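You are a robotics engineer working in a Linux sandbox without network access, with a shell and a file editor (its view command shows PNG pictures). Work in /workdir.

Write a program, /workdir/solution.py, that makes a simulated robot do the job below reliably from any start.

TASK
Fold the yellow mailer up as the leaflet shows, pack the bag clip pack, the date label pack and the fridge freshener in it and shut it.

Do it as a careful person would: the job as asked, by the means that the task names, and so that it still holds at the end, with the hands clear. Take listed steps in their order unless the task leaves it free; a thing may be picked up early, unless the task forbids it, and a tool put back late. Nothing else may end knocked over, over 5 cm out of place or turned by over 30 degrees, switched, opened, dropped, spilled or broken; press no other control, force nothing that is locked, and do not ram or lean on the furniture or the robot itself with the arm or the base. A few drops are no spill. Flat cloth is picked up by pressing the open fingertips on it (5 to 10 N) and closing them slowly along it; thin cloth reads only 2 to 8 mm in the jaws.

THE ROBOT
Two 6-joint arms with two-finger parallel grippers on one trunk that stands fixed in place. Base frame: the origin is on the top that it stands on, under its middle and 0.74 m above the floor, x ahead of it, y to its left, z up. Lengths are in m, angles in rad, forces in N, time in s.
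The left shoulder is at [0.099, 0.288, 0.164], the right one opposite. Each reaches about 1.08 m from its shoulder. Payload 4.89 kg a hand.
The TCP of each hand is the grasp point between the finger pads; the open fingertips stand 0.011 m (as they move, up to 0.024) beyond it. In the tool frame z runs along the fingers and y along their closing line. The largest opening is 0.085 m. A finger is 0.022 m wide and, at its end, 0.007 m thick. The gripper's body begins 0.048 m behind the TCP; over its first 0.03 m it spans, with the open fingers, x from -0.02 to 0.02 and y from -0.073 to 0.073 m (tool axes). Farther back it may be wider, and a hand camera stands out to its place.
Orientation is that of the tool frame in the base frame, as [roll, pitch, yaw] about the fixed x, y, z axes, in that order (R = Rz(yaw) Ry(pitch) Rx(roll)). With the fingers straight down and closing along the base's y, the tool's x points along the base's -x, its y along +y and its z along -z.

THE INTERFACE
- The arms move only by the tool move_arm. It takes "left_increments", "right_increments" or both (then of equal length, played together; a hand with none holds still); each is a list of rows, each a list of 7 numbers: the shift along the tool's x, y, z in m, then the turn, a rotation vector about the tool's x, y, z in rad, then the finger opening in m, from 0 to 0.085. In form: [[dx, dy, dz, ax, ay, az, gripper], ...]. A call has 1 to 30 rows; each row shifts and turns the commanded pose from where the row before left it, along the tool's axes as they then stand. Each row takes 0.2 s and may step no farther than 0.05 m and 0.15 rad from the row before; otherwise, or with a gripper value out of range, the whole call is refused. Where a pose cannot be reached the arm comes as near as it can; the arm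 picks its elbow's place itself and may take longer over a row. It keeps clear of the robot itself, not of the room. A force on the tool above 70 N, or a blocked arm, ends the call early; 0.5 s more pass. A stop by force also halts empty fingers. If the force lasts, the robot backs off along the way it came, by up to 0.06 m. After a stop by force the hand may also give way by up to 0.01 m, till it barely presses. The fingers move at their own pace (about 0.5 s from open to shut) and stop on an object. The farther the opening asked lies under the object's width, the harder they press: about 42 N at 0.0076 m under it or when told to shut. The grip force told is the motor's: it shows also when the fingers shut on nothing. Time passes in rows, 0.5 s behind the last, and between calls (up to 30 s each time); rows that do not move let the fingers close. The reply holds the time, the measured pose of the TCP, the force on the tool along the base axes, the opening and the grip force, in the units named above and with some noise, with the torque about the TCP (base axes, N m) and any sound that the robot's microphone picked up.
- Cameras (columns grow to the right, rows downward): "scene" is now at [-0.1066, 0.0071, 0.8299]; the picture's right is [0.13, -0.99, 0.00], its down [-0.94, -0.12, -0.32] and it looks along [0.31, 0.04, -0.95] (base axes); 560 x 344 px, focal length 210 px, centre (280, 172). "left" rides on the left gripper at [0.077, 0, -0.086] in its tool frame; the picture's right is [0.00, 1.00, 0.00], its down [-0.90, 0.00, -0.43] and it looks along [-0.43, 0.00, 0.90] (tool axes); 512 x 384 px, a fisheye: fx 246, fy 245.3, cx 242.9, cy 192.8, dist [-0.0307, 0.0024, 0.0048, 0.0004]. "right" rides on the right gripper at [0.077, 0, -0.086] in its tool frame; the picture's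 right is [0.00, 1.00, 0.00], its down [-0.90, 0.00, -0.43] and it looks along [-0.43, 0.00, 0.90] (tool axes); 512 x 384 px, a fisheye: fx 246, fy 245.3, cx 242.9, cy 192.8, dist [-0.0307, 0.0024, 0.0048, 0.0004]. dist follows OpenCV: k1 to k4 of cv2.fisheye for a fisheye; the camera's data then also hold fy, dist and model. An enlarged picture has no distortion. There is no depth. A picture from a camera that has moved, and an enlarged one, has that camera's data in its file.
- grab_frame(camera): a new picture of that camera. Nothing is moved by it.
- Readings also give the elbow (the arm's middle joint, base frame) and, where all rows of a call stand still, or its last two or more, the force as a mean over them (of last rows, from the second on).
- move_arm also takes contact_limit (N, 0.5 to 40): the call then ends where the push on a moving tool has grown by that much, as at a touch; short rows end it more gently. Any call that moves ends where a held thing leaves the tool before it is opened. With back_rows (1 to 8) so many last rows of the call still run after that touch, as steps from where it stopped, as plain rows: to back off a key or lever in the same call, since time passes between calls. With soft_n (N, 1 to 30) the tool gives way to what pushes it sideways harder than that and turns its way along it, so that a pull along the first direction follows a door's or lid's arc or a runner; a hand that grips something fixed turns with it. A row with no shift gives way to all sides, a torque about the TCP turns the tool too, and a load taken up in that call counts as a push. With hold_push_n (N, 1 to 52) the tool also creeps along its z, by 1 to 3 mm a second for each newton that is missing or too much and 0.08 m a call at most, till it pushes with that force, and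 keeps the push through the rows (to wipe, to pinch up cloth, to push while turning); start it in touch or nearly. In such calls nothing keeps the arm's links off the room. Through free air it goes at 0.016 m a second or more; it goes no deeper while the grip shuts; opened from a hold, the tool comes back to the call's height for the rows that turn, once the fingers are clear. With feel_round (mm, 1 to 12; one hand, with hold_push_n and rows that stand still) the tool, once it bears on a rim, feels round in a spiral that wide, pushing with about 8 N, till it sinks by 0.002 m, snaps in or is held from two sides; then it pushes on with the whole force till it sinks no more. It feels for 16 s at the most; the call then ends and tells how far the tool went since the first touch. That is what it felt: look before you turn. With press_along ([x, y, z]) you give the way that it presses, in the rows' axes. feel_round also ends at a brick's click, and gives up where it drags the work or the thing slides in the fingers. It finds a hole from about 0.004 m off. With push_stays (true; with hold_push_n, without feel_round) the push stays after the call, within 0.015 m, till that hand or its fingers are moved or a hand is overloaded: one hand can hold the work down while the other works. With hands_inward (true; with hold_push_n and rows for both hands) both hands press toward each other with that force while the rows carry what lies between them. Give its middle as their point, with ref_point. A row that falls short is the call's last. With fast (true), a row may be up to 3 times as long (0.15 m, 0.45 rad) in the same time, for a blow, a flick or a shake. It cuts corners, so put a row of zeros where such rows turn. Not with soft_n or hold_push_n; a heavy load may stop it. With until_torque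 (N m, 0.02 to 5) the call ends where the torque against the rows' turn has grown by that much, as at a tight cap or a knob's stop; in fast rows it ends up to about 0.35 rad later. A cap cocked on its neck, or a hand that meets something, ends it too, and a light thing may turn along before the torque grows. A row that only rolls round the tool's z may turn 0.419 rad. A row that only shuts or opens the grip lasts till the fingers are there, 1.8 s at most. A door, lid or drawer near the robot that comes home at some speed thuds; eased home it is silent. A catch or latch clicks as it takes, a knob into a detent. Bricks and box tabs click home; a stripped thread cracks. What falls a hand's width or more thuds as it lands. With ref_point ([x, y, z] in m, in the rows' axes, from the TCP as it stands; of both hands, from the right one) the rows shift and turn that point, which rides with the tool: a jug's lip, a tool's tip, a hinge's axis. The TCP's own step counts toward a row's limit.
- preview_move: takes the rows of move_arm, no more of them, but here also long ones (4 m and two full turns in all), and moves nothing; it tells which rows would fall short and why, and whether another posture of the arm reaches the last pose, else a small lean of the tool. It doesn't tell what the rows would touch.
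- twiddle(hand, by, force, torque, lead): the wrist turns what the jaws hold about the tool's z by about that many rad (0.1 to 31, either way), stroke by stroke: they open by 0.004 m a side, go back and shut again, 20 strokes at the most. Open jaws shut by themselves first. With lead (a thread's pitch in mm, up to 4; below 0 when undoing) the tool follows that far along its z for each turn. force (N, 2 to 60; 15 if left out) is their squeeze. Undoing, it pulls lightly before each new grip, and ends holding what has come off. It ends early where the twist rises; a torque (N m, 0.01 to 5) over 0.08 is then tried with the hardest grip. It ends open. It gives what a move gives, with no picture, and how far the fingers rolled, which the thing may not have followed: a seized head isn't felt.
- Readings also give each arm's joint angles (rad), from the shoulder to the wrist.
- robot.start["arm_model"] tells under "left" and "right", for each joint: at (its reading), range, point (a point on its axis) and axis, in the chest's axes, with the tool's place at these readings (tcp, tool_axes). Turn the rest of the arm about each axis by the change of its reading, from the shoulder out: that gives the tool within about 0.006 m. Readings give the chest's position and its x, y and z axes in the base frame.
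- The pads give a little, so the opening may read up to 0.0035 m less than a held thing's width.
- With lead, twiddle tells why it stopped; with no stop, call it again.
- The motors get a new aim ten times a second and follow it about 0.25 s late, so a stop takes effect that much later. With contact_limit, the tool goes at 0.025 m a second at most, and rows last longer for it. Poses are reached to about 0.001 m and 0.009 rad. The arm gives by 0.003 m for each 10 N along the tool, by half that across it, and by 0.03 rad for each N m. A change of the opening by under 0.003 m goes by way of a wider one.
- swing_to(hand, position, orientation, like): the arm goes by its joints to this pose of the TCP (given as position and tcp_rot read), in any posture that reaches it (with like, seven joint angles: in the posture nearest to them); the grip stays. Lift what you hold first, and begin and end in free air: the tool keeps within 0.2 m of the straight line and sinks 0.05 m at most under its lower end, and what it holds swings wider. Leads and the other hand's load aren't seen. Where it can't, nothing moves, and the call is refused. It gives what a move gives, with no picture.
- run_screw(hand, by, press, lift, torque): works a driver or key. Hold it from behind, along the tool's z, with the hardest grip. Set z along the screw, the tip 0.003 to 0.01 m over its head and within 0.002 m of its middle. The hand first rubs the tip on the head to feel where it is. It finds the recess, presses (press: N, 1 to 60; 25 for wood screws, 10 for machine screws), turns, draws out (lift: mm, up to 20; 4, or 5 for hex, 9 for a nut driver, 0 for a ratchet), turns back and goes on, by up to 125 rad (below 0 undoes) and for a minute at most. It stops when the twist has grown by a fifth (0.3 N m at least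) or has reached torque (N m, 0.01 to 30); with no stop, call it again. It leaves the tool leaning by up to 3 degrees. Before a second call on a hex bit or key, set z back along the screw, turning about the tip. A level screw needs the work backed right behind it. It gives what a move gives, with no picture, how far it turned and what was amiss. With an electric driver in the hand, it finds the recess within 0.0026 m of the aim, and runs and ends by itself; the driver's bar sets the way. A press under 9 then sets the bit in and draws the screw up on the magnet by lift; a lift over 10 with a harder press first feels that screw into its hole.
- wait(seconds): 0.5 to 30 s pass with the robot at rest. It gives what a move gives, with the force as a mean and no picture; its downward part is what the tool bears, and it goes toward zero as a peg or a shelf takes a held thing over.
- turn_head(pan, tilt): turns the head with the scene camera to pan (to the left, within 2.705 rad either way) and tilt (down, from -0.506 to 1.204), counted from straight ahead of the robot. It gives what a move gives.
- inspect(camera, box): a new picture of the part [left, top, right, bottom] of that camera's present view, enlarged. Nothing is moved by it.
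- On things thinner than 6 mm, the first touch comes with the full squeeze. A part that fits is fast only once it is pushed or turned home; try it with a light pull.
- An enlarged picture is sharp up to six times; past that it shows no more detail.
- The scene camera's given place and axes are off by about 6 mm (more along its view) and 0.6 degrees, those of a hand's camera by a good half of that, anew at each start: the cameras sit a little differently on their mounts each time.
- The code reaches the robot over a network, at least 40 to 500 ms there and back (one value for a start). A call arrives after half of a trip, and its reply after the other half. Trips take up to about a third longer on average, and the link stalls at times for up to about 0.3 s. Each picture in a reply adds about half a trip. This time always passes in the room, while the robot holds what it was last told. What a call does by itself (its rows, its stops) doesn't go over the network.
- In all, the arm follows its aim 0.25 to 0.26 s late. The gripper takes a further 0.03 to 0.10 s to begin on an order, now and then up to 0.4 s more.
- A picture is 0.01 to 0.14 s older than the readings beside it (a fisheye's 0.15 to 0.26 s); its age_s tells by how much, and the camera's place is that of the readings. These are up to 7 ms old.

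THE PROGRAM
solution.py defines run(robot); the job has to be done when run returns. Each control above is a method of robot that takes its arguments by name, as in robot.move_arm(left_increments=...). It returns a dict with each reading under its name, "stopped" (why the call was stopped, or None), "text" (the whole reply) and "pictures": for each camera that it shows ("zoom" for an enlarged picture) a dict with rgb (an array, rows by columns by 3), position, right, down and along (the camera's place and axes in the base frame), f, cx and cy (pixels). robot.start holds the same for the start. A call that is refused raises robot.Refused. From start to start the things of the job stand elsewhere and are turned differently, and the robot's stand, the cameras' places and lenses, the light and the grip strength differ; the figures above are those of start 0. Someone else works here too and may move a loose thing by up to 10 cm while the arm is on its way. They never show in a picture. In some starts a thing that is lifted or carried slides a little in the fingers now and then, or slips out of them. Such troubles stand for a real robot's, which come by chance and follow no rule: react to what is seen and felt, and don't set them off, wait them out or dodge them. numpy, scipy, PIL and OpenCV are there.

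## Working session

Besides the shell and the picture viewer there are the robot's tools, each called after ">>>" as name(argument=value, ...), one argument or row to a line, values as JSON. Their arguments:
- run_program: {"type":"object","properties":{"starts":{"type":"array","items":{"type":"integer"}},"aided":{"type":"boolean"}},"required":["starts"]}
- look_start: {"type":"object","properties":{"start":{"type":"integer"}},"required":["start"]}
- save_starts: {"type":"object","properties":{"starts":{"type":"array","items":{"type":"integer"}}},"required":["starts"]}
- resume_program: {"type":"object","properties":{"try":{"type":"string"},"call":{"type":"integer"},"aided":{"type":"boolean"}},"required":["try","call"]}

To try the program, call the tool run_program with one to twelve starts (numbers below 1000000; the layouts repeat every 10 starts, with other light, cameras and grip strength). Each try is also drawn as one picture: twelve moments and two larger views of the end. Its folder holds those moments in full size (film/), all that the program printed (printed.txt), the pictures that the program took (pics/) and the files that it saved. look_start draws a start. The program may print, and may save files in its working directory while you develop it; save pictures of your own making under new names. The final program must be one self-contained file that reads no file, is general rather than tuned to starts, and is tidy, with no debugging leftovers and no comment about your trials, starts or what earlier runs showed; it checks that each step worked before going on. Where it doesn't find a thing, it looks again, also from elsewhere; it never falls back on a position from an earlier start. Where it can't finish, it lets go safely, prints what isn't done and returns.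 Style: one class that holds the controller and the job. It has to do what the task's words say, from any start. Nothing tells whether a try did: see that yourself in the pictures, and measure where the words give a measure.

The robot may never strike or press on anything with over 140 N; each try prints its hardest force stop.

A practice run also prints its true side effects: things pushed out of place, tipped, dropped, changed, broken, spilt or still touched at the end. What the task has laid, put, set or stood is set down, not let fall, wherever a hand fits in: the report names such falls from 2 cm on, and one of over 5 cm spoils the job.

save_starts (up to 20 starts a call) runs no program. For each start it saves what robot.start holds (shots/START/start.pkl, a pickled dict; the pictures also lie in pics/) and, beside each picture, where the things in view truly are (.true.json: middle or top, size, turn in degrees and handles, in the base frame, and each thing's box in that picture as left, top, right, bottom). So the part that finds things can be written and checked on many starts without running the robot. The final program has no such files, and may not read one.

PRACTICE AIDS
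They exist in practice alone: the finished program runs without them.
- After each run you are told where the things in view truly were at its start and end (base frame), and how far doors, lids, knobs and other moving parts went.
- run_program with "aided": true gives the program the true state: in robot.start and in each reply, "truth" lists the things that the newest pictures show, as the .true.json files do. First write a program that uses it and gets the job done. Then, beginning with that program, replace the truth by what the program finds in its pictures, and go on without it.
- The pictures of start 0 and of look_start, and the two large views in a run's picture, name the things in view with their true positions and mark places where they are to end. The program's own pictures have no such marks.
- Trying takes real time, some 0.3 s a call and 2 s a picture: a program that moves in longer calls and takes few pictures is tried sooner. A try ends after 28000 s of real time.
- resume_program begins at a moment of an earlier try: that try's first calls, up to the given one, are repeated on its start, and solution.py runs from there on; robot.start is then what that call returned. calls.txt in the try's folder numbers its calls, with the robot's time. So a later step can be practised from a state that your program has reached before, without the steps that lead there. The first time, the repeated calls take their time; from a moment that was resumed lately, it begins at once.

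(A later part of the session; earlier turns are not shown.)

```bash
cd /workdir && cat src/00_head.py src/10_motion.py
```

```text
"""Fold a roll-end mailer, pack three small packs in it and shut it, with two arms.

Hand poses are those of the shut fingertips. The mailer's own axes start in the middle of its
floor: x runs to its right side wall, y to its lid, z up. Angles of creases are in degrees.
The steps are written for a leaflet on the robot's right; with one on its left they are done mirrored.
"""
import copy
import re
from types import SimpleNamespace

import cv2
import numpy as np
from scipy.spatial import cKDTree
from scipy.spatial.transform import Rotation

HANDS = ("left", "right")
OTHER = {"left": "right", "right": "left"}
X, Y, UP = np.eye(3)
MIRROR = np.array([1, -1, 1])

# Gripper: the shut tips lie TIP beyond the TCP; PAD is half their size along the tool's x and y.
TIP = 0.0243
PAD = (0.011, 0.0075)
STIFFNESS = 3600.0
SCOOP_OPENING = 0.05

# Right arm (the left one is its mirror image): shoulder, link lengths and joint ranges.
SHOULDER = np.array([0.06, -0.42, 0.164])
BASES = np.array([SHOULDER, SHOULDER * MIRROR])
UPPER, FORE, WRIST_1, WRIST_2, FLANGE = 0.425, 0.392, 0.134, 0.100, 0.242
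JOINT_LOW = np.array([-2.967, -1.658, 0.25, -1.152, 0.30, -3.054])
JOINT_HIGH = np.array([2.967, 1.955, 2.862, 4.765, 2.84, 3.054])
LINK_RADII = np.array([0.065, 0.06, 0.05, 0.055, 0.038, 0.04, 0.04, 0.04, 0.04, 0.018, 0.012, 0.012, 0.022])
SELF_MARGIN = np.array([[0.04 if 5 <= j <= 7 and i <= 2 else 0.03 if j >= 8 and i <= 4 else -1.0
                         for j in range(13)] for i in range(13)])
OTHER_MARGIN = np.array([[0.03 if min(i, j) <= 2 else 0.02 if min(i, j) <= 4 else 0.008 for j in range(13)] for i in range(13)])
MAST = (np.array([[0, 0, 0.05], [-0.09, 0, 0.11], [0.0, 0, 0.12]]),
        np.array([[0, 0, 0.06], [0.045, 0, 0.11], [-0.13, 0, 0.8]]), np.array([0.05, 0.028, 0.024]))

# The blank: thickness, and the distances of its creases and edges from the middle of the floor.
CARD, DOUBLE_WALL = 0.003, 0.0098
HALF_X, HALF_Y, WALL = 0.103, 0.0565, 0.073
WALL_TOP, INNER, SIDE_END = 0.1762, 0.183, 0.2535
EAR, EAR_END, WING, WING_END = 0.100, 0.151, 0.092, 0.155
LID, FLAP, FLAP_END = 0.1296, 0.2389, 0.305

# Card springs back by nearly half, so front and back wall are pushed this far over to stay upright.
OVERFOLD = {"front": 159, "back": 153}

# The packs: length, width and height.
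PACKS = {"date label pack": (0.085, 0.050, 0.016), "fridge freshener": (0.075, 0.045, 0.017),
         "bag clip pack": (0.100, 0.045, 0.018)}

# What a pixel may show.
HIDDEN, GREY, TABLE, YELLOW, WHITE, RED, GREEN, BLUE = range(8)
PACK_COLOURS = {"date label pack": BLUE, "fridge freshener": GREEN, "bag clip pack": RED}
LEAFLET_LEAN = 30

# Places (x, y, turn) of the mailer at which both arms can do the steps, with its lid away from the robot.
FOR_WALLS, FOR_RIGHT, FOR_LEFT, FOR_LID = np.array([(0.195, 0.152, -90), (0.275, 0.145, -90), (0.275, -0.145, -90), (0.235, 0, -90)])


def blank_panels():
    """Name: (parent, point of its crease, way from the crease into the panel, outline lying flat)."""
    def strip(x0, x1, y0, y1):
        return [(x0, y0), (x1, y0), (x1, y1), (x0, y1)]

    corner = [(0.065 + 0.022 * np.cos(a), FLAP_END - 0.022 + 0.022 * np.sin(a)) for a in np.radians([0, 30, 60, 90])]
    panels = {
        "floor": (None, None, None, strip(-HALF_X, HALF_X, -HALF_Y, HALF_Y)),
        "front": ("floor", (0, -HALF_Y), (0, -1), strip(-EAR, EAR, -LID, -HALF_Y)),
        "back": ("floor", (0, HALF_Y), (0, 1), strip(-EAR, EAR, HALF_Y, LID)),
        "lid": ("back", (0, LID), (0, 1), strip(-WING, WING, LID, FLAP)),
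        "flap": ("lid", (0, FLAP), (0, 1),
                 [(0.087, FLAP)] + corner + [(-x, y) for x, y in corner[::-1]] + [(-0.087, FLAP)]),
    }
    ear = [(EAR, 0.0595), (EAR_END, 0.0595), (EAR_END, 0.111), (0.127, 0.125), (EAR, 0.127)]
    wing = [(WING, 0.131), (0.112, 0.138), (0.135, 0.155), (WING_END, 0.179), (WING_END, 0.209), (WING, 0.231)]
    inner = [(INNER, -0.0535), (SIDE_END, -0.051), (SIDE_END, 0.051), (INNER, 0.0535)]
    for side in (1, -1):
        for name, parent, crease, outline in (
                ("outer", "floor", HALF_X, strip(HALF_X, WALL_TOP, -0.058, 0.058)),
                ("top", ("outer", side), WALL_TOP, strip(WALL_TOP, INNER, -0.0535, 0.0535)),
                ("inner", ("top", side), INNER, inner),
                ("front ear", "front", EAR, [(x, -y) for x, y in ear]),
                ("back ear", "back", EAR, ear),
                ("wing", "lid", WING, wing)):
            panels[name, side] = (parent, (side * crease, 0), (side, 0), [(side * x, y) for x, y in outline])
    return panels


PANELS = blank_panels()


class Failed(Exception):
    """A step that did not work."""


def unit(v):
    v = np.asarray(v, float)
    return v / np.linalg.norm(v)


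def cross(a, b):
    return np.array([a[1] * b[2] - a[2] * b[1], a[2] * b[0] - a[0] * b[2], a[0] * b[1] - a[1] * b[0]])


def turn(axis, degrees):
    return Rotation.from_rotvec(np.radians(degrees) * np.asarray(axis, float)).as_matrix()


def heading(degrees):
    return np.array([np.cos(np.radians(degrees)), np.sin(np.radians(degrees)), 0.0])


def axes(z, x):
    """Tool axes from the way of the fingers and, roughly, the side that the camera is on."""
    z = unit(z)
    x = unit(np.asarray(x, float) - z * np.dot(x, z))
    return np.column_stack([x, cross(z, x), z])


def leaning(toward, degrees, camera):
    """Fingers down and the camera on one side; then the hand leans over toward another."""
    return turn(unit(cross(UP, toward)), degrees) @ axes(-UP, camera)


def tip_on(point, normal, tool):
    """Where the shut tips are when their edge or corner touches a face at this point."""
    return point + sum(half * np.tanh(8 * normal @ tool[:, i]) * tool[:, i] for i, half in enumerate(PAD))


def tips_short(opening):
    """How far the tips stand back from their shut place as the jaws open."""
    return 0.0567 - np.sqrt(0.057 ** 2 - (opening / 2 - 0.006) ** 2)


def joints_for(hand, tip, tool):
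    """The six joint angles for a pose, elbow up, or None."""
    mirror = MIRROR if hand == "left" else 1
    z, x = tool[:, 2] * mirror, tool[:, 0] * mirror
    wrist = tip * mirror - (FLANGE + TIP) * z - SHOULDER
    radius = np.hypot(wrist[0], wrist[1])
    if radius <= WRIST_1 + 0.01:
        return None
    pan = (np.arctan2(wrist[1], wrist[0]) - np.arcsin(WRIST_1 / radius) + np.pi) % (2 * np.pi) - np.pi
    out = np.array([np.cos(pan), np.sin(pan), 0])
    normal = cross(UP, out)
    link = unit(cross(z, normal) + 1e-9)
    end = wrist - WRIST_2 * link
    reach, height = end @ out, end[2]
    bend = (reach ** 2 + height ** 2 - UPPER ** 2 - FORE ** 2) / (2 * UPPER * FORE)
    if abs(bend) >= 1:
        return None
    elbow = np.arccos(bend)
    lift = np.arctan2(reach, height) - np.arctan2(FORE * np.sin(elbow), UPPER + FORE * bend)
    first = JOINT_LOW[3] - 0.18
    pitch = (lift + elbow + np.pi / 2 - np.arctan2(link @ out, link[2]) - first) % (2 * np.pi) + first
    return np.array([pan, lift, elbow, pitch, np.arccos(np.clip(z @ normal, -1, 1)),
                     np.arctan2(-x @ cross(z, link), -x @ link)])


def arm_at(hand, q, opening=0.0, loaded=False):
    """The pose of the tips at these joint angles, and the arm as capsules (ends, ends, radii)."""
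    out = np.array([np.cos(q[0]), np.sin(q[0]), 0])
    n = cross(UP, out)
    upper, fore, link = (np.sin(a) * out + np.cos(a) * UP for a in (q[1], q[1] + q[2], q[1] + q[2] - q[3] + np.pi / 2))
    elbow = SHOULDER + UPPER * upper
    joint = elbow + FORE * fore
    wrist = joint + WRIST_1 * n + WRIST_2 * link
    z = np.sin(q[4]) * cross(n, link) + np.cos(q[4]) * n
    x = -np.cos(q[5]) * link - np.sin(q[5]) * cross(z, link)
    y, tcp, half = cross(z, x), wrist + FLANGE * z, opening / 2
    knuckle = (0.05 + 0.3 * half) * y
    ends = np.array([
        (SHOULDER - 0.164 * UP, SHOULDER + 0.02 * UP), (SHOULDER + 0.038 * n, SHOULDER + 0.158 * n),
        (SHOULDER + 0.138 * n, SHOULDER + 0.138 * n + 0.4 * upper), (elbow + 0.027 * n, elbow + 0.147 * n),
        (elbow + 0.007 * n, joint + 0.007 * n), (joint - 0.006 * n, joint + 0.134 * n),
        (wrist - 0.12 * link, wrist), (wrist - 0.02 * z, wrist + 0.07 * z), (wrist + 0.07 * z, tcp - 0.09 * z),
        (tcp - 0.07 * z - knuckle, tcp - 0.07 * z + knuckle),
        (tcp + 0.012 * z + (half + 0.002) * y, tcp - 0.035 * z + (half + 0.018) * y),
        (tcp + 0.012 * z - (half + 0.002) * y, tcp - 0.035 * z - (half + 0.018) * y),
        (tcp - 0.10 * z + 0.04 * x, tcp - 0.10 * z + 0.08 * x)])
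    if loaded:
        ends[10:12] = [(edge - 0.045 * x, edge + 0.045 * x) for edge in ends[10:12, 0]]
    mirror = MIRROR if hand == "left" else 1
    ends, z, x = ends * mirror, z * mirror, x * mirror
    return tcp * mirror + TIP * z, np.column_stack([x, cross(z, x), z]), (ends[:, 0], ends[:, 1], LINK_RADII)


def joint_distance(a, b):
    return np.linalg.norm((a - b) * (0.6, 0.6, 0.5, 0.3, 0.25, 0.1))


def way_length(way):
    return sum(joint_distance(a, b) for a, b in zip(way, way[1:]))


def capsule_gaps(one, two):
    u, v = (one[1] - one[0])[:, None], (two[1] - two[0])[None]
    w = one[0][:, None] - two[0][None]
    uu, vv, uv, uw, vw = ((a * b).sum(-1) for a, b in ((u, u), (v, v), (u, v), (u, w), (v, w)))
    s = np.clip((uv * vw - uw * vv) / np.maximum(uu * vv - uv * uv, 1e-12), 0, 1)
    t = np.clip((uv * s + vw) / vv, 0, 1)
    s = np.clip((uv * t - uw) / uu, 0, 1)
    return np.linalg.norm(w + u * s[..., None] - v * t[..., None], axis=-1) - one[2][:, None] - two[2][None]


def point_gap(capsules, points):
    start, end, radius = capsules
    way = end - start
    length = (way * way).sum(1)
    along = points @ way.T - (start * way).sum(1)
    share = np.clip(along / length, 0, 1)
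    square = (points ** 2).sum(1)[:, None] - 2 * points @ start.T + (start ** 2).sum(1) - share * (2 * along - share * length)
    return (np.sqrt(np.maximum(square.min(0), 0)) - radius).min()


def panel_frames(place, creases):
    """For each panel the turn and shift that take it from the flat blank's middle plane to the base frame."""
    frames = {"floor": (turn(UP, place[2]), np.array([place[0], place[1], CARD / 2]))}
    for name, (parent, point, way, _) in list(PANELS.items())[1:]:
        rotation, shift = frames[parent]
        point, fold = np.array([*point, 0.0]), turn((way[1], -way[0], 0), creases[name])
        frames[name] = (rotation @ fold, shift + rotation @ (point - fold @ point))
    return frames


def outline_points(outline, step):
    corners = np.array(outline, float)
    return np.concatenate([np.linspace(a, b, int(np.linalg.norm(b - a) / step) + 1, endpoint=False)
                           for a, b in zip(corners, np.roll(corners, -1, 0))])


def panel_points(outline):
    rim = outline_points(outline, 0.014)
    middle = rim.mean(0)
    flat = np.concatenate([rim, middle + 0.6 * (rim[::2] - middle), middle + 0.25 * (rim[::5] - middle)])
    return np.column_stack([flat, np.zeros(len(flat))])


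PANEL_POINTS = {name: panel_points(panel[3]) for name, panel in PANELS.items()}
FLAT = dict.fromkeys(list(PANELS)[1:], 0.0)
FLAT_POINTS = np.concatenate(list(PANEL_POINTS.values()))


def placed(points, place):
    return points @ turn(UP, place[2]).T + (place[0], place[1], 0)


def nearest(one, two):
    """The least distance, seen from above, between two sets of points."""
    return cKDTree(two[:, :2]).query(one[:, :2])[0].min() if len(two) else 1.0


def pack_points(name, place):
    length, width, height = PACKS[name]
    grid = np.meshgrid(np.linspace(-length, length, 6) / 2, np.linspace(-width, width, 3) / 2, [height])
    return placed(np.reshape(grid, (3, -1)).T, place)


def route_between(*places):
    """Places of the mailer in small steps from one to the next."""
    legs = [np.linspace(a, b, int(np.abs((b - a) / (0.012, 0.012, 4)).max()) + 1, endpoint=False)
            for a, b in zip(places, places[1:])]
    return np.concatenate(legs + [places[-1:]])


class MailerJob:
    """The controller of both arms, and the job."""

    def __init__(self, robot):
        self.robot = robot
        self.mirrored = False
        self.begin(robot.start)
        self.random = np.random.default_rng(0)
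        self.place = np.zeros(3)
        self.creases = dict(FLAT)
        self.packs = {}
        self.carried = self.taken = None
        self.clicks = 0
        self.dead_ends = []
        self.room = np.zeros((0, 3))
        self.table = (-0.2, 0.6, -0.8, 0.8)
        self.walls = (-1.0, 2.0)
        self.packed = []
        self.locked = []
        self.loose = ()
        self.calibrated = False
        self.overview = None
        self.mounts = {camera: np.zeros(6) for camera in ("scene", *HANDS)}
        self.mount_doubts = {"scene": np.array([0.006, 0.006, 0.012, 0.6, 0.6, 0.6]),
                             **dict.fromkeys(HANDS, np.repeat([0.0035, 0.35], 3))}

    @staticmethod
    def expect(condition, trouble):
        if not condition:
            raise Failed(trouble)

    # ---- The robot, seen directly or in the mirror ----

    def begin(self, reply):
        self.read(reply)
        self.aim = {hand: self.measured(hand) for hand in HANDS}
        self.opening = {hand: min(0.085, self.reply[hand + "_gripper_width"]) for hand in HANDS}

    def real(self, name):
        """The robot's own name for a hand or a camera."""
        return OTHER.get(name, name) if self.mirrored else name

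    def read(self, reply):
        self.reply = dict(reply)
        for hand in HANDS:
            for name, signs in (("position", MIRROR), ("tcp_rot", -MIRROR), ("wrist_force", MIRROR), ("gripper_width", 1), ("joint angles", 1)):
                self.reply[f"{hand}_{name}"] = np.multiply(reply[f"{self.real(hand)}_{name}"], signs if self.mirrored else 1)

    def send(self, rows, options):
        signs = MIRROR if self.mirrored else np.ones(3)
        given = {self.real(hand) + "_increments": (own * np.r_[signs, signs * signs[1], 1]).tolist() for hand, own in rows.items()}
        given.update({name: (value * signs).tolist() if name == "press_along" else value for name, value in options.items()})
        self.read(self.robot.move_arm(**given))

    def picture(self, camera, box):
        if box is None:
            picture = self.robot.grab_frame(camera=self.real(camera))["pictures"][self.real(camera)]
        else:
            picture = self.robot.inspect(camera=self.real(camera), box=box)["pictures"]["zoom"]
        return {**picture, **{name: picture[name] * MIRROR for name in ("position", "right", "down", "along") if self.mirrored}}

    # ---- Moving ----

    def measured(self, hand):
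        tool = Rotation.from_euler("xyz", self.reply[hand + "_tcp_rot"]).as_matrix()
        return np.array(self.reply[hand + "_position"]) + TIP * tool[:, 2], tool

    def force(self, hand):
        return np.array(self.reply[hand + "_wrist_force"])

    def at(self, tip, tool, opening=0.0):
        """A pose given in the mailer's axes, in the base frame."""
        rotation = turn(UP, self.place[2])
        return rotation @ tip + (self.place[0], self.place[1], 0), rotation @ tool, opening

    def rows(self, hand, poses, step):
        """The rows of move_arm that lead through these poses, each with the number of the pose that it leads to."""
        (tip, tool), rows = self.aim[hand], []
        for number, (goal, goal_tool, opening) in enumerate(poses):
            spin = Rotation.from_matrix(tool.T @ goal_tool).as_rotvec()
            count = int(max(np.linalg.norm(goal - tip) / step, np.linalg.norm(spin) / 0.145)) + 1
            shift, roll = (goal - tip) / count, Rotation.from_rotvec(spin / count).as_matrix()
            for _ in range(count):
                rows.append([*(tool.T @ shift + TIP * (UP - roll[:, 2])), *(spin / count), opening, number])
                tool = tool @ roll
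            tip, tool = goal, goal_tool
        return rows

    def move(self, paths, step=0.045, goes_on=3, **options):
        """Lead one hand or both through their poses. Returns why the move ended early, if it did."""
        rows = {hand: self.rows(hand, poses, step) for hand, poses in paths.items()}
        pressing = {hand: self.force(hand)[2] for hand in HANDS if hand not in paths and self.force(hand)[2] > 15}
        count = max(len(own) for own in rows.values())
        for own in rows.values():
            own += [[0.0] * 6 + own[-1][6:]] * (count - len(own))
        trouble, first = None, 0
        for first in range(0, count, 30):
            self.send({hand: np.array(own[first:first + 30])[:, :7] for hand, own in rows.items()}, options)
            self.clicks += self.reply["text"].partition("heard:")[2].partition("\n")[0].count("click")
            trouble = self.reply["stopped"] or ("out of reach" if "out of reach" in self.reply["text"] else None)
            if trouble:
                break
        for hand, poses in paths.items():
            self.aim[hand], self.opening[hand] = poses[-1][:2], poses[-1][2]
            if trouble or "hold_push_n" in options or np.linalg.norm(self.force(hand)) < 1.8:
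                self.take_aim(hand)
        if trouble and len(paths) == 1:
            self.take_aim(OTHER[hand])
        if trouble and "held thing left" in trouble and goes_on and not self.carried:
            # Card that springs off the fingers stops the arms as a lost load would.
            row = min(count - 1, first + int(re.search(r"row (\d+)", trouble + " row 1")[1]) - 1)
            for hand, newtons in pressing.items():
                self.bear_down(hand, newtons)
            return self.move({hand: poses[rows[hand][row][7]:] for hand, poses in paths.items()}, step, goes_on - 1, **options)
        if not trouble and not options and goes_on and max(np.linalg.norm(self.aim[hand][0] - poses[-1][0]) for hand, poses in paths.items()) > 0.004:
            return self.move({hand: poses[-1:] for hand, poses in paths.items()}, step, 0)
        return trouble

    def take_aim(self, hand):
        """Work out where the arm is told to be from where it is and what it bears."""
        (tip, tool), force = self.measured(hand), self.force(hand)
        if np.linalg.norm(force) > 2.5:
            tip = tip - 0.00015 * (force + tool[:, 2] * (force @ tool[:, 2]))
        self.aim[hand] = (tip, tool)

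    def go_both(self, paths, **options):
        trouble = self.move(paths, **options)
        if trouble:
            raise Failed(f"a move was stopped: {trouble}")

    def go(self, hand, *poses, **options):
        self.go_both({hand: poses}, **options)

    def shifted(self, hand, shift, opening=None):
        tip, tool = self.aim[hand]
        return tip + shift, tool, self.opening[hand] if opening is None else opening

    # ---- Finding a free way ----

    def obstacles(self, lowest=0.006, packs=True):
        """Points on the mailer where it is higher than lowest, on the packs and on the fixed things."""
        points = np.concatenate([PANEL_POINTS[name] @ rotation.T + shift
                                 for name, (rotation, shift) in panel_frames(self.place, self.creases).items()])
        lying = [pack_points(*pack) for pack in self.packs.items() if packs]
        return np.concatenate([points[points[:, 2] > lowest], self.room, *lying, [[0, 0, 0]]])

    def arm(self, hand, pose=None):
        """The capsules of an arm, at a pose or where it is now."""
        if pose is None:
            return arm_at(hand, np.delete(self.reply[hand + "_joint angles"], 2), self.opening[hand])[2]
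        q = joints_for(hand, *pose[:2])
        self.expect(q is not None, f"the {self.real(hand)} hand cannot reach its place")
        return arm_at(hand, q, pose[2])[2]

    def wall_gap(self, capsules):
        ahead = np.array(capsules[:2])[..., 0]
        return (np.minimum(ahead - self.walls[0], self.walls[1] - ahead) - capsules[2]).min()

    def clearances(self, hand, q, opening, other, points):
        """Room to spare: in the joints, to the arm itself, the mast, the other arm, the things and the table."""
        if q is None:
            return np.full(6, -1.0)
        arm = arm_at(hand, q, opening, self.carried == hand)[2]
        moving = (arm[0][1:], arm[1][1:], arm[2][1:] - 0.012 * (np.arange(12) == 0))
        reach = UPPER * np.sin(q[1]) + FORE * np.sin(q[1] + q[2]) + WRIST_2 * np.cos(q[1] + q[2] - q[3])
        return np.array([min(0.2 * (np.minimum(q - JOINT_LOW, JOINT_HIGH - q).min() - 0.05), reach - 0.09),
                         (capsule_gaps(arm, arm) - SELF_MARGIN).min(), capsule_gaps(arm, MAST).min(),
                         (capsule_gaps(arm, other) - OTHER_MARGIN).min(), min(point_gap(moving, points), self.wall_gap(moving)),
                         (np.minimum(moving[0][:, 2], moving[1][:, 2]) - moving[2]).min()])

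    def room_for(self, hand, poses, other=None):
        """The least room that an arm has on these poses, not counting the mailer and the packs."""
        other = other or self.arm(OTHER[hand])
        points = np.concatenate([self.room, [[0, 0, 0]]])
        joints = [joints_for(hand, tip, tool) for tip, tool, _ in poses]
        if any(q is None for q in joints) or np.abs(np.diff(joints + joints[-1:], axis=0)).max() > 2.5:
            return -1.0
        return min(self.clearances(hand, q, pose[2], other, points)[:5].min() for q, pose in zip(joints, poses))

    def plan(self, hand, pose):
        """Joint angles that lead to a pose without touching anything."""
        start, goal = joints_for(hand, *self.aim[hand]), joints_for(hand, *pose[:2])
        if start is None or goal is None:
            raise Failed(f"the {self.real(hand)} hand cannot reach its place")
        scene = (max(pose[2], self.opening[hand]), self.arm(OTHER[hand]), self.obstacles())
        wanted = np.array([0.0, 0.006, 0.025, 0.03, 0.025, 0.035])
        ends = [(q, np.minimum(self.clearances(hand, q, *scene) - 0.002, wanted)) for q in (start, goal)]
        known = {}

        def free(q):
            needed = np.min([least + 0.12 * max(0, joint_distance(q, end) - 0.03) for end, least in ends] + [wanted], axis=0)
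            return np.all(self.clearances(hand, q, *scene) >= needed)

        def joined(a, b):
            key, count = (*a, *b), int(joint_distance(a, b) / 0.015) + 1
            if key not in known:
                known[key] = free(b) and all(free(a + (b - a) * (i + 1) / count) for i in self.random.permutation(count - 1))
            return known[key]

        def raised(q, height, upright):
            tip, tool, _ = arm_at(hand, q)
            if upright:
                tip, tool = tip - 0.1 * tool[:, 2] * (1, 1, 0), axes(-UP, tool[:, 0] - tool[2, 0] * np.sign(tool[2, 2]) * tool[:, 2])
            higher = joints_for(hand, np.array([tip[0], tip[1], max(height, tip[2])]), tool)
            return q if higher is None or abs(higher[5] - q[5]) > 1.5 else higher

        over = [[start, raised(start, height, first), raised(goal, height, second), goal]
                for height in (0.12, 0.2, 0.3, 0.38) for first in (False, True) for second in (False, True)]
        for x, y, z in ((0.30, 0.22, 0.33), (0.36, 0.33, 0.33)):
            aside = joints_for(hand, np.array([x, y if hand == "left" else -y, z]), axes(-UP, -X))
            aside[5] = (start[5] + goal[5]) / 2
            over += [[start, raised(start, first, False), aside, raised(goal, second, False), goal]
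                     for first in (0.12, 0.25) for second in (0.12, 0.25)]
        for radius, z in ((0.29, 0.2), (0.25, 0.42)):
            drawn_in = joints_for("right", SHOULDER * (1, 1, 0) + (radius, 0, z), axes(-UP, -X))
            over += [[start, raised(start, height, False), *[np.r_[q[0], drawn_in[1:5], q[5]] for q in (start, goal)],
                      raised(goal, height, False), goal] for height in (0.12, 0.25)]
        for way in [[start, goal]] + sorted(over, key=way_length):
            if all(joined(a, b) for a, b in zip(way, way[1:])):
                return self.shortened(way, joined)
        ways = [way for way in (self.search(hand, start, goal, joined) for _ in range(3)) if way]
        if not ways:
            self.dead_ends.append((hand, pose[0]))
            raise Failed(f"there is no free way for the {self.real(hand)} hand")
        return min((self.shortened(way, joined) for way in ways), key=way_length)

    def search(self, hand, start, goal, joined):
        """Grow two trees of free ways till they meet."""
        trees = [[[start]], [[goal]]]
        for attempt in range(300):
            own, other = trees[attempt % 2], trees[1 - attempt % 2]
            kind, near = self.random.random(), own[self.random.integers(len(own))][-1]
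            if kind < 0.3:
                sample = joints_for(hand, self.random.uniform((0.2, -0.5, 0.15), (0.45, 0.5, 0.5)), axes(-UP, -X))
                if sample is not None:
                    sample[5] = start[5] + (goal[5] - start[5]) * self.random.random()
            elif kind < 0.7:
                tip, tool, _ = arm_at(hand, near)
                sample = joints_for(hand, tip + self.random.normal((0, 0, 0.08), 0.05), tool)
            else:
                sample = start + (goal - start) * self.random.random(6) + self.random.normal(0, 0.4, 6)
            if sample is None:
                continue
            branch = min(own, key=lambda way: joint_distance(way[-1], sample))
            if joined(branch[-1], sample):
                own.append(branch + [sample])
                for twig in sorted(other, key=lambda way: joint_distance(way[-1], sample))[:2]:
                    if joined(sample, twig[-1]):
                        return (own[-1] + twig[::-1])[::-1 if attempt % 2 else 1]
        return None

    def shortened(self, way, joined):
        for _ in range(20 * (len(way) > 2)):
            i, j = sorted(self.random.integers(len(way) - 1, size=2))
            a, b = (way[k] + (way[k + 1] - way[k]) * self.random.random() for k in (i, j))
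            if i < j and joined(a, b):
                way = way[:i + 1] + [a, b] + way[j + 1:]
        return way

    def travel(self, hand, pose):
        """Go to a pose through free air, and ease into it."""
        way = self.plan(hand, pose)
        dense = np.concatenate([np.linspace(a, b, int(np.abs(b - a).max() / 0.02) + 1, endpoint=False)
                                for a, b in zip(way, way[1:])] + [way[-1:]])
        places = [arm_at(hand, q)[:2] for q in dense]
        cost = np.cumsum([0] + [max(np.linalg.norm(b[0] - a[0]) / 0.036,
                                    Rotation.from_matrix(a[1].T @ b[1]).magnitude() / 0.115)
                                for a, b in zip(places, places[1:])])
        marks = [*np.arange(0.5, cost[-1] - 0.9, 1.0), max(0, cost[-1] - 0.6), max(0, cost[-1] - 0.15)]
        poses = [(*places[i], pose[2]) for i in np.searchsorted(cost, marks)]
        self.go(hand, *poses, pose, pose)

    def make_way(self, hand, wait=None):
        """Send the other hand to where it waits."""
        wait = wait or self.rest_poses(OTHER[hand])[0]
        if np.linalg.norm(wait[0] - self.aim[OTHER[hand]][0]) > 0.02:
            if capsule_gaps(self.arm(OTHER[hand], wait), self.arm(hand)).min() < 0.03:
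                self.travel(hand, self.rest_poses(hand)[0])
            self.travel(OTHER[hand], wait)

    def approach(self, poses):
        """Bring both hands to their poses, the one first whose place is free."""
        def gap(hand):
            return capsule_gaps(self.arm(hand, poses[hand]), self.arm(OTHER[hand])).min()

        first = max(HANDS, key=gap)
        if gap(first) < 0.03:
            self.make_way(first)
        for hand in (first, OTHER[first]):
            self.travel(hand, poses[hand])
```

```bash
cd /workdir && cat src/20_packs.py src/60_job.py dev/rp.py
```

```text
    # ---- Taking up and setting down a pack ----

    @staticmethod
    def grasp_pose(name, place, style, base=0.0):
        """The hand round a pack that lies at this place and height. style: camera's end, lean along and across."""
        end, along, across = style
        tool = turn(UP, place[2]) @ turn(X, across) @ leaning(X, along, end * X)
        width = PACKS[name][1]
        low = 0.003 + PAD[0] * abs(np.sin(np.radians(along))) + width / 2 * abs(np.sin(np.radians(across)))
        return np.array([place[0], place[1], base + low]) + tips_short(width) * tool[:, 2], tool, width + 0.022

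    @staticmethod
    def backed(pose, distance):
        return pose[0] - distance * pose[1][:, 2], pose[1], pose[2]

    def rest_poses(self, hand):
        """Where a hand can wait; the first is the usual one."""
        side = 1 if hand == "left" else -1
        spots = ((0.36, 0.40, 0.38), (0.20, 0.78, 0.45), (-0.05, 0.80, 0.45), (0.35, 0.05, 0.42), (0.10, 0.10, 0.42))
        return [(np.array([x, side * y, z]), axes(-UP, unit((0.06 - x, side * (0.42 - y), 0))), self.opening[hand])
                for x, y, z in spots]

    def room_at(self, hand, poses):
        """The room on these poses with the other hand waiting at the best place, and that place."""
        best = (-1.0, None)
        for wait in self.rest_poses(OTHER[hand]):
            room = self.room_for(hand, poses, self.arm(OTHER[hand], wait))
            if room > best[0]:
                best = (room, wait)
            if room > 0.012:
                break
        return best

    def grasp_room(self, hand, name, place, style):
        pose = self.grasp_pose(name, place, style)
        others = [pack_points(*pack) for pack in self.packs.items() if pack[0] != name]
        room, wait = self.room_at(hand, [pose, self.backed(pose, 0.06)])
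        if others and room > -1:
            room = min(room, point_gap(self.arm(hand, pose), np.concatenate(others)))
        return room, wait

    def holds(self, hand, name):
        return abs(self.reply[hand + "_gripper_width"] + 0.001 - PACKS[name][1]) < 0.005

    def take(self, hand, name, style):
        """Pick a pack up from the table. Returns whether the hand has it."""
        place = self.packs[name]
        self.make_way(hand, self.grasp_room(hand, name, place, style)[1])
        self.travel(hand, self.backed(self.grasp_pose(name, place, style), 0.06))
        if not self.look_at_pack(hand, name) or np.abs((self.packs[name] - place) / (0.02, 0.02, 20)).max() > 1:
            return False
        pose = self.grasp_pose(name, self.packs[name], style)
        self.go(hand, self.backed(pose, 0.035), self.backed(pose, 0.024), step=0.02)
        if self.move({hand: [pose]}, contact_limit=8) and self.measured(hand)[0][2] > pose[0][2] + 0.005:
            self.go(hand, self.backed(pose, 0.06))
            return False
        self.go(hand, self.shifted(hand, 0, PACKS[name][1] - 0.008))
        if self.holds(hand, name):
            self.carried = hand
            self.move({hand: [self.shifted(hand, 0.045 * UP)]}, step=0.015)
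        if self.holds(hand, name):
            self.taken = (name, self.packs.pop(name), pose)
            return True
        self.carried = None
        self.go(hand, self.shifted(hand, 0, pose[2]))
        self.go(hand, self.backed(pose, 0.06))
        return False

    def set_down(self, hand, name, pose, spread=0.022, rise=0.05):
        """Lower the pack in the hand till it lies at this pose, let go and draw back."""
        tip, tool, squeeze = pose[0], pose[1], self.opening[hand]
        self.move({hand: [(tip + 0.022 * UP, tool, squeeze)] * 2}, step=0.012)
        if self.holds(hand, name):
            self.move({hand: [(tip - 0.008 * UP, tool, squeeze)]}, step=0.003, contact_limit=4)
        done = self.holds(hand, name) and abs(self.measured(hand)[0][2] - tip[2]) < 0.0075
        self.carried = None
        self.go(hand, self.shifted(hand, 0, PACKS[name][1] + spread))
        self.move({hand: [self.shifted(hand, rise * UP)]}, step=0.02)
        return done

    def put_back(self, hand):
        name, place, pose = self.taken
        if self.carry(hand, name, pose[0] + 0.045 * UP, pose[1]) and self.set_down(hand, name, pose):
            self.packs[name] = place

    def detour(self, hand, spot):
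        """How awkward a spot is for a hand: across the middle, or where it found no way before."""
        across = spot[1] if hand == "right" else -spot[1]
        return max(0, 3.5 * across + 0.2) + 0.4 * sum(own == hand and np.linalg.norm((tip - spot)[:2]) < 0.1 for own, tip in self.dead_ends)

    def grasps(self, name, place, leans=(0,), least=0.008):
        """Each (hand, style) that can take a pack at this place, the roomiest and most upright first."""
        if nearest(pack_points(name, place), BASES) < 0.145:
            return []
        found = []
        for hand in [hand for hand in HANDS if self.detour(hand, place) < 1]:
            for style in [(end, along, 0) for end in (1, -1) for along in leans]:
                room = self.grasp_room(hand, name, place, style)[0]
                if room > least:
                    worth = min(room, 0.025) - 0.0003 * abs(style[1]) - 0.03 * self.detour(hand, place)
                    found.append((worth, hand, style))
        return [grasp[1:] for grasp in sorted(found, reverse=True)]

    def free_spots(self, name):
        """Spots on the table that are clear of the other packs and the fixed things, the nearest first."""
        near, far, right, left = self.table
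        taken = np.concatenate([pack_points(*pack) for pack in self.packs.items() if pack[0] != name] + [self.room])
        spots = [np.array([x, y, 0]) for x in np.arange(near + 0.06, far - 0.06, 0.025) for y in np.arange(right + 0.08, left - 0.08, 0.025)]
        spots = [spot for spot in spots if nearest(spot[None], taken) > 0.10 and np.hypot(max(0, spot[0]), spot[1]) > 0.125
                 and nearest(spot[None], BASES) > 0.19]
        return sorted(spots, key=lambda spot: np.linalg.norm(spot[:2] - self.packs[name][:2]))

    def parking(self, name, keep_free):
        """A hand, a grasp and a place for putting a pack aside, or None."""
        spots = [spot for spot in self.free_spots(name) if nearest(spot[None], keep_free) > 0.08]
        for hand, style in self.grasps(name, self.packs[name], (0, 15, -15, 30, -30)):
            waiting = self.arm(OTHER[hand], self.grasp_room(hand, name, self.packs[name], style)[1])
            for spot in sorted(spots, key=lambda spot: np.linalg.norm((spot - self.packs[name])[:2]) + 0.3 * self.detour(hand, spot)):
                for goal in [spot + (0, 0, angle) for angle in range(0, 360, 45)]:
                    if all(self.room_for(hand, [self.grasp_pose(name, goal, way, height)], waiting) > 0.015
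                           for way in (style, (style[0], 0, 0)) for height in (0, 0.05)):
                        return hand, style, goal
        return None

    def drag_pack(self, name, keep_free):
        """With a fingertip on it, slide a pack that no hand gets round to a spot where one does."""
        place, height = self.packs[name], PACKS[name][2]
        points = pack_points(name, place)
        lying = np.concatenate([pack_points(*pack) for pack in self.packs.items() if pack[0] != name]
                               + [self.obstacles(lowest=0.0, packs=False)])

        def cost(spot):
            way = np.concatenate([points + (spot - place) * (share, share, 0) for share in np.linspace(0.15, 1, 10)])
            blocked = nearest(way, lying) < 0.009 or nearest(way, BASES) < min(0.1, nearest(points, BASES)) or nearest(way, MAST[0][:1]) < 0.06
            return np.linalg.norm((spot - place)[:2]) + blocked + 0.15 * (nearest(way[-len(points):], keep_free) < 0.03)

        for spot in sorted(self.free_spots(name)[:120], key=cost):
            goal = np.array([spot[0], spot[1], place[2]])
            if np.linalg.norm((goal - place)[:2]) < 0.03 or not self.grasps(name, goal, least=0.015):
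                continue
            for lean in (8, 22, 40):
                options = []
                for hand in [min(HANDS, key=lambda hand: self.detour(hand, place))]:
                    for toward in range(0, 360, 45):
                        for camera in (toward + 90, toward - 90, toward + 180):
                            tool = leaning(heading(toward), lean, heading(camera))
                            top = height + sum(half * abs(tool[2, i]) for i, half in enumerate(PAD))
                            poses = [(np.array([at[0], at[1], top + rise]), tool, 0.0) for at, rise in ((place, 0.04), (place, 0), (goal, 0), (goal, 0.04))]
                            options.append((*self.room_at(hand, poses), hand, poses))
                room, wait, hand, poses = max(options, key=lambda option: option[0])
                if room > 0.012:
                    self.make_way(hand, wait)
                    self.travel(hand, poses[0])
                    if self.look_at_pack(hand, name) and np.linalg.norm((self.packs[name] - place)[:2]) < 0.02:
                        self.press(hand, (poses[1][0] + (self.packs[name] - place) * (1, 1, 0), *poses[1][1:]), 9)
                        self.move({hand: [self.shifted(hand, (goal - self.packs[name]) * (1, 1, 0))] * 2}, step=0.012)
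                        self.release(hand, 0.05)
                        self.packs[name] = goal
                        if self.look_at_pack(hand, name):
                            return
                    self.find_packs()
                    return
        raise Failed(f"no hand can get at the {name}")

    def put_aside(self, keep_free):
        """Move the packs that lie where the blank has to go."""
        for _ in range(10):
            if len(self.packs) + len(self.packed) < len(PACKS):
                self.find_packs()
            in_the_way = [name for name, place in self.packs.items() if nearest(pack_points(name, place), keep_free) < 0.015]
            if not in_the_way:
                return
            plans = [(name, self.parking(name, keep_free)) for name in in_the_way]
            name, plan = min(plans, key=lambda each: each[1] is None)
            if plan is None:
                self.drag_pack(name, keep_free)
                continue
            hand, style, goal = plan
            if self.take(hand, name, style):
                pose = self.grasp_pose(name, goal, style)
                if self.carry(hand, name, pose[0] + 0.045 * UP, pose[1]) and self.set_down(hand, name, pose):
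                    self.packs[name] = goal
                    continue
            self.find_packs()
        raise Failed("the packs could not be put out of the blank's way")

    def carry(self, hand, name, tip, tool):
        """Take the pack in the hand to a pose. Returns whether the hand still has it."""
        try:
            self.travel(hand, (tip, tool, self.opening[hand]))
        except Failed:
            if self.holds(hand, name):
                raise
        if not self.holds(hand, name):
            self.carried = None
        return bool(self.carried)

    # ---- Sliding the flat blank ----

    def blank_route(self):
        """A way for the blank to the place for its first folds that keeps clear of the fixed things."""
        ways = []
        for laps in (-360, 0, 360):
            goal = FOR_WALLS + (0, 0, laps)
            for middle in (None, (0.21, 0.06), (0.21, -0.02), (0.21, 0.12)):
                between = [] if middle is None else [np.array([*middle, self.place[2]]), np.array([*middle, goal[2]])]
                route = route_between(self.place, *between, goal)
                swept = np.concatenate([placed(FLAT_POINTS, place) for place in route[1::2]])
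                low = self.room[self.room[:, 2] < 0.03]
                cost = len(route) + 3000 * max(0, 0.03 - nearest(low, swept) if len(low) else 0)
                cost += 15 * sum(nearest(pack_points(*pack), swept) < 0.015 for pack in self.packs.items())
                ways.append((cost, route))
        return min(ways, key=lambda way: way[0])[1]

    def stroke(self, route):
        """The poses of both hands, far apart on the blank, that take it as far as possible along its route."""
        near, far = self.table[:2]
        spots = [np.array([side * x, y, 0]) for side in (1, -1) for x, y in
                 ((0.218, 0), (0.14, 0), (0.124, -0.088), (0.124, 0.088), (0.122, 0.19), (0.06, -0.093), (0.05, 0.272),
                  (0.06, 0.093), (0.06, 0))]
        marks = [*range(0, len(route) - 1, 3), len(route) - 1]
        reaches = {hand: [] for hand in HANDS}
        for hand in HANDS:
            away = self.arm(OTHER[hand], self.rest_poses(OTHER[hand])[2])
            for spot, tool in [(spot, leaning(heading(side), lean, -X)) for spot in spots for lean, side in ((25, 15), (22, 50), (22, -20))]:
                path, arms = [(placed(spot, place) + np.abs(tool[2, :2]) @ PAD * UP, tool, 0.0) for place in route], []
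                for pose in [path[index] for index in marks]:
                    if not near + 0.02 < pose[0][0] < far - 0.02 or self.room_for(hand, [pose], away) < 0.008:
                        break
                    arms.append(self.arm(hand, pose))
                reaches[hand].append((path, arms))
        best = (0, None)
        for (left, left_arms), (right, right_arms) in [(a, b) for a in reaches["left"] for b in reaches["right"]]:
            apart, count = min(0.34, np.linalg.norm(left[0][0] - right[0][0])), 0
            if apart < 0.19 or left[0][0][1] < right[0][0][1] - 0.05:
                continue
            for index, one, two in zip(marks, left_arms, right_arms):
                if (capsule_gaps(one, two) - OTHER_MARGIN).min() < 0.015:
                    break
                count = index + 1
            worth = (count + 3) * apart ** 2 - 0.01 * (left[0][0][2] + right[0][0][2]) / PAD[0]
            if count > 1 and worth > best[0]:
                best = (worth, {"left": left[:count], "right": right[:count]})
        if best[1] is None:
            raise Failed("the hands find no hold on the blank to slide it")
        return best[1]

    def slide_blank(self):
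        """With a fingertip of each hand pressed on it, slide and turn the blank to the place for its first folds."""
        for _ in range(14):
            off = self.place - FOR_WALLS
            if np.hypot(*off[:2]) < 0.008 and abs((off[2] + 180) % 360 - 180) < 3:
                return
            route = self.blank_route()
            self.put_aside(np.concatenate([WORK_AREA] + [placed(FLAT_POINTS, place) for place in (*route[::2], FOR_WALLS)]))
            paths = self.stroke(route[:20])

            def level(pose, height):
                return pose[0] + height * UP, pose[1], 0.0

            self.approach({hand: level(paths[hand][0], 0.035) for hand in HANDS})
            self.confirm()
            self.go_both({hand: [level(paths[hand][0], z) for z in (0.015, 0.006, 0.002, -0.001, -0.003)] for hand in HANDS})
            depth = {hand: -0.003 - np.clip((16 - self.force(hand)[2]) / STIFFNESS, -0.002, 0.004) for hand in HANDS}
            self.move({hand: [level(pose, depth[hand]) for pose in paths[hand][:1] + paths[hand] + paths[hand][-1:]] for hand in HANDS})
            behind = sum(np.linalg.norm([pose[0] - self.measured(hand)[0] for pose in paths[hand]], axis=1) for hand in HANDS)
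            self.place = route[np.argmin(behind)].copy()
            self.go_both({hand: [self.shifted(hand, 0.01 * UP), self.shifted(hand, 0.06 * UP)] for hand in HANDS})
            self.locate()
        raise Failed("the blank could not be slid to where both hands reach it")

    # ---- The job ----

    def lay_out(self):
        self.slide_blank()
        self.calibrate()

    def persist(self, stage, *arguments):
        """Do a stage; where a step of it goes wrong, draw back, look again and go on from what is seen."""
        for tries in range(8):
            try:
                if tries:
                    self.draw_back()
                    if stage != self.survey:
                        self.locate(trust=0.01)
                return stage(*arguments)
            except (Failed, self.robot.Refused) as trouble:
                reason = trouble
                self.note("RETRY", trouble)
        raise Failed(reason)

    def let_go(self):
        """Let go of everything and take both hands clear."""
        for hand in HANDS:
            try:
                self.draw_back()
                self.travel(hand, self.rest_poses(hand)[0])
            except (Failed, self.robot.Refused) as trouble:
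                print(f"The {self.real(hand)} hand stays where it is: {trouble}")

    def run(self):
        stages = [("finding the things", self.survey), ("laying the blank out", self.lay_out),
                  ("the front wall", self.front_wall), ("the back wall", self.back_wall),
                  ("the first side wall", self.side_wall, 1), ("bending the lid back", self.bend_lid_back),
                  ("the second side wall", self.side_wall, -1),
                  *[(f"packing the {name}", self.pack_in, name) for name in PACKS], ("shutting the lid", self.shut)]
        try:
            while stages:
                self.persist(*stages[0][1:])
                stages.pop(0)
            print("The mailer is folded, packed and shut.")
        except Failed as trouble:
            print(f"Not done: {', '.join(stage[0] for stage in stages)} ({trouble}).")
        self.let_go()
"""offline replay helpers"""
import sys,glob,pickle; sys.path.insert(0,'/workdir/dev')
import numpy as np, cv2
exec(''.join(open(f).read() for f in sorted(glob.glob('/workdir/src/*.py'))))
np.set_printoptions(precision=3, suppress=True, linewidth=200)
COL=np.array([(0,0,0),(120,120,120),(130,170,200),(255,210,0),(255,255,255),(255,0,0),(0,200,0),(0,0,255)],np.uint8)
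def load(path):
    d=pickle.load(open(glob.glob('/workdir/runs/'+path)[0],'rb')); j=MailerJob.__new__(MailerJob); j.__dict__.update(d['before']); j.random=np.random.default_rng(0); j.note=j.check=lambda *a:None
    j.views=[]
    for cam,pic,reply,opening,box in d['shots']:
        j.reply=reply; j.opening=opening; pic={**pic,'rgb':cv2.imdecode(pic['rgb'],-1)}; v=j.view_of(cam,pic); v.rgb=pic['rgb']; j.views.append(v)
    return j,d
def ck(n):
    w = n.split()[2:]; s = {'right': 1, 'left': -1}.get(w[0])
    if s is None: return {'front wall': 'front', 'back wall': 'back', 'lid': 'lid', 'tuck flap': 'flap'}.get(' '.join(w))
    return ({'outer wall': 'outer', 'wall top': 'top', 'inner wall': 'inner', 'front ear': 'front ear', 'back ear': 'back ear', 'lid wing': 'wing'}[' '.join(w[1:])], s)
def true_creases(d): return {ck(n):t['now'] for n,t in d['truth'].items() if 'now' in t}
def overlay(v,place,creases,col=(255,0,255)):
    im=v.rgb.copy()
    for name,(R,s) in panel_frames(place,creases).items():
        P=np.insert(outline_points(PANELS[name][3],.01),2,0,axis=1)@R.T+s
        cv2.polylines(im,[(projected(v,P)*8).astype(np.int32)],True,col,1,cv2.LINE_AA,3)
    return im
def sheet(ims,cols,scale=1.0):
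    h=max(i.shape[0] for i in ims); w=max(i.shape[1] for i in ims); out=np.zeros((h*((len(ims)+cols-1)//cols),w*cols,3),np.uint8)
    for k,i in enumerate(ims): out[k//cols*h:k//cols*h+i.shape[0],k%cols*w:k%cols*w+i.shape[1]]=i
    cv2.imwrite('/workdir/pics/a.png',cv2.resize(out,None,fx=scale,fy=scale,interpolation=cv2.INTER_AREA)[...,::-1])
```

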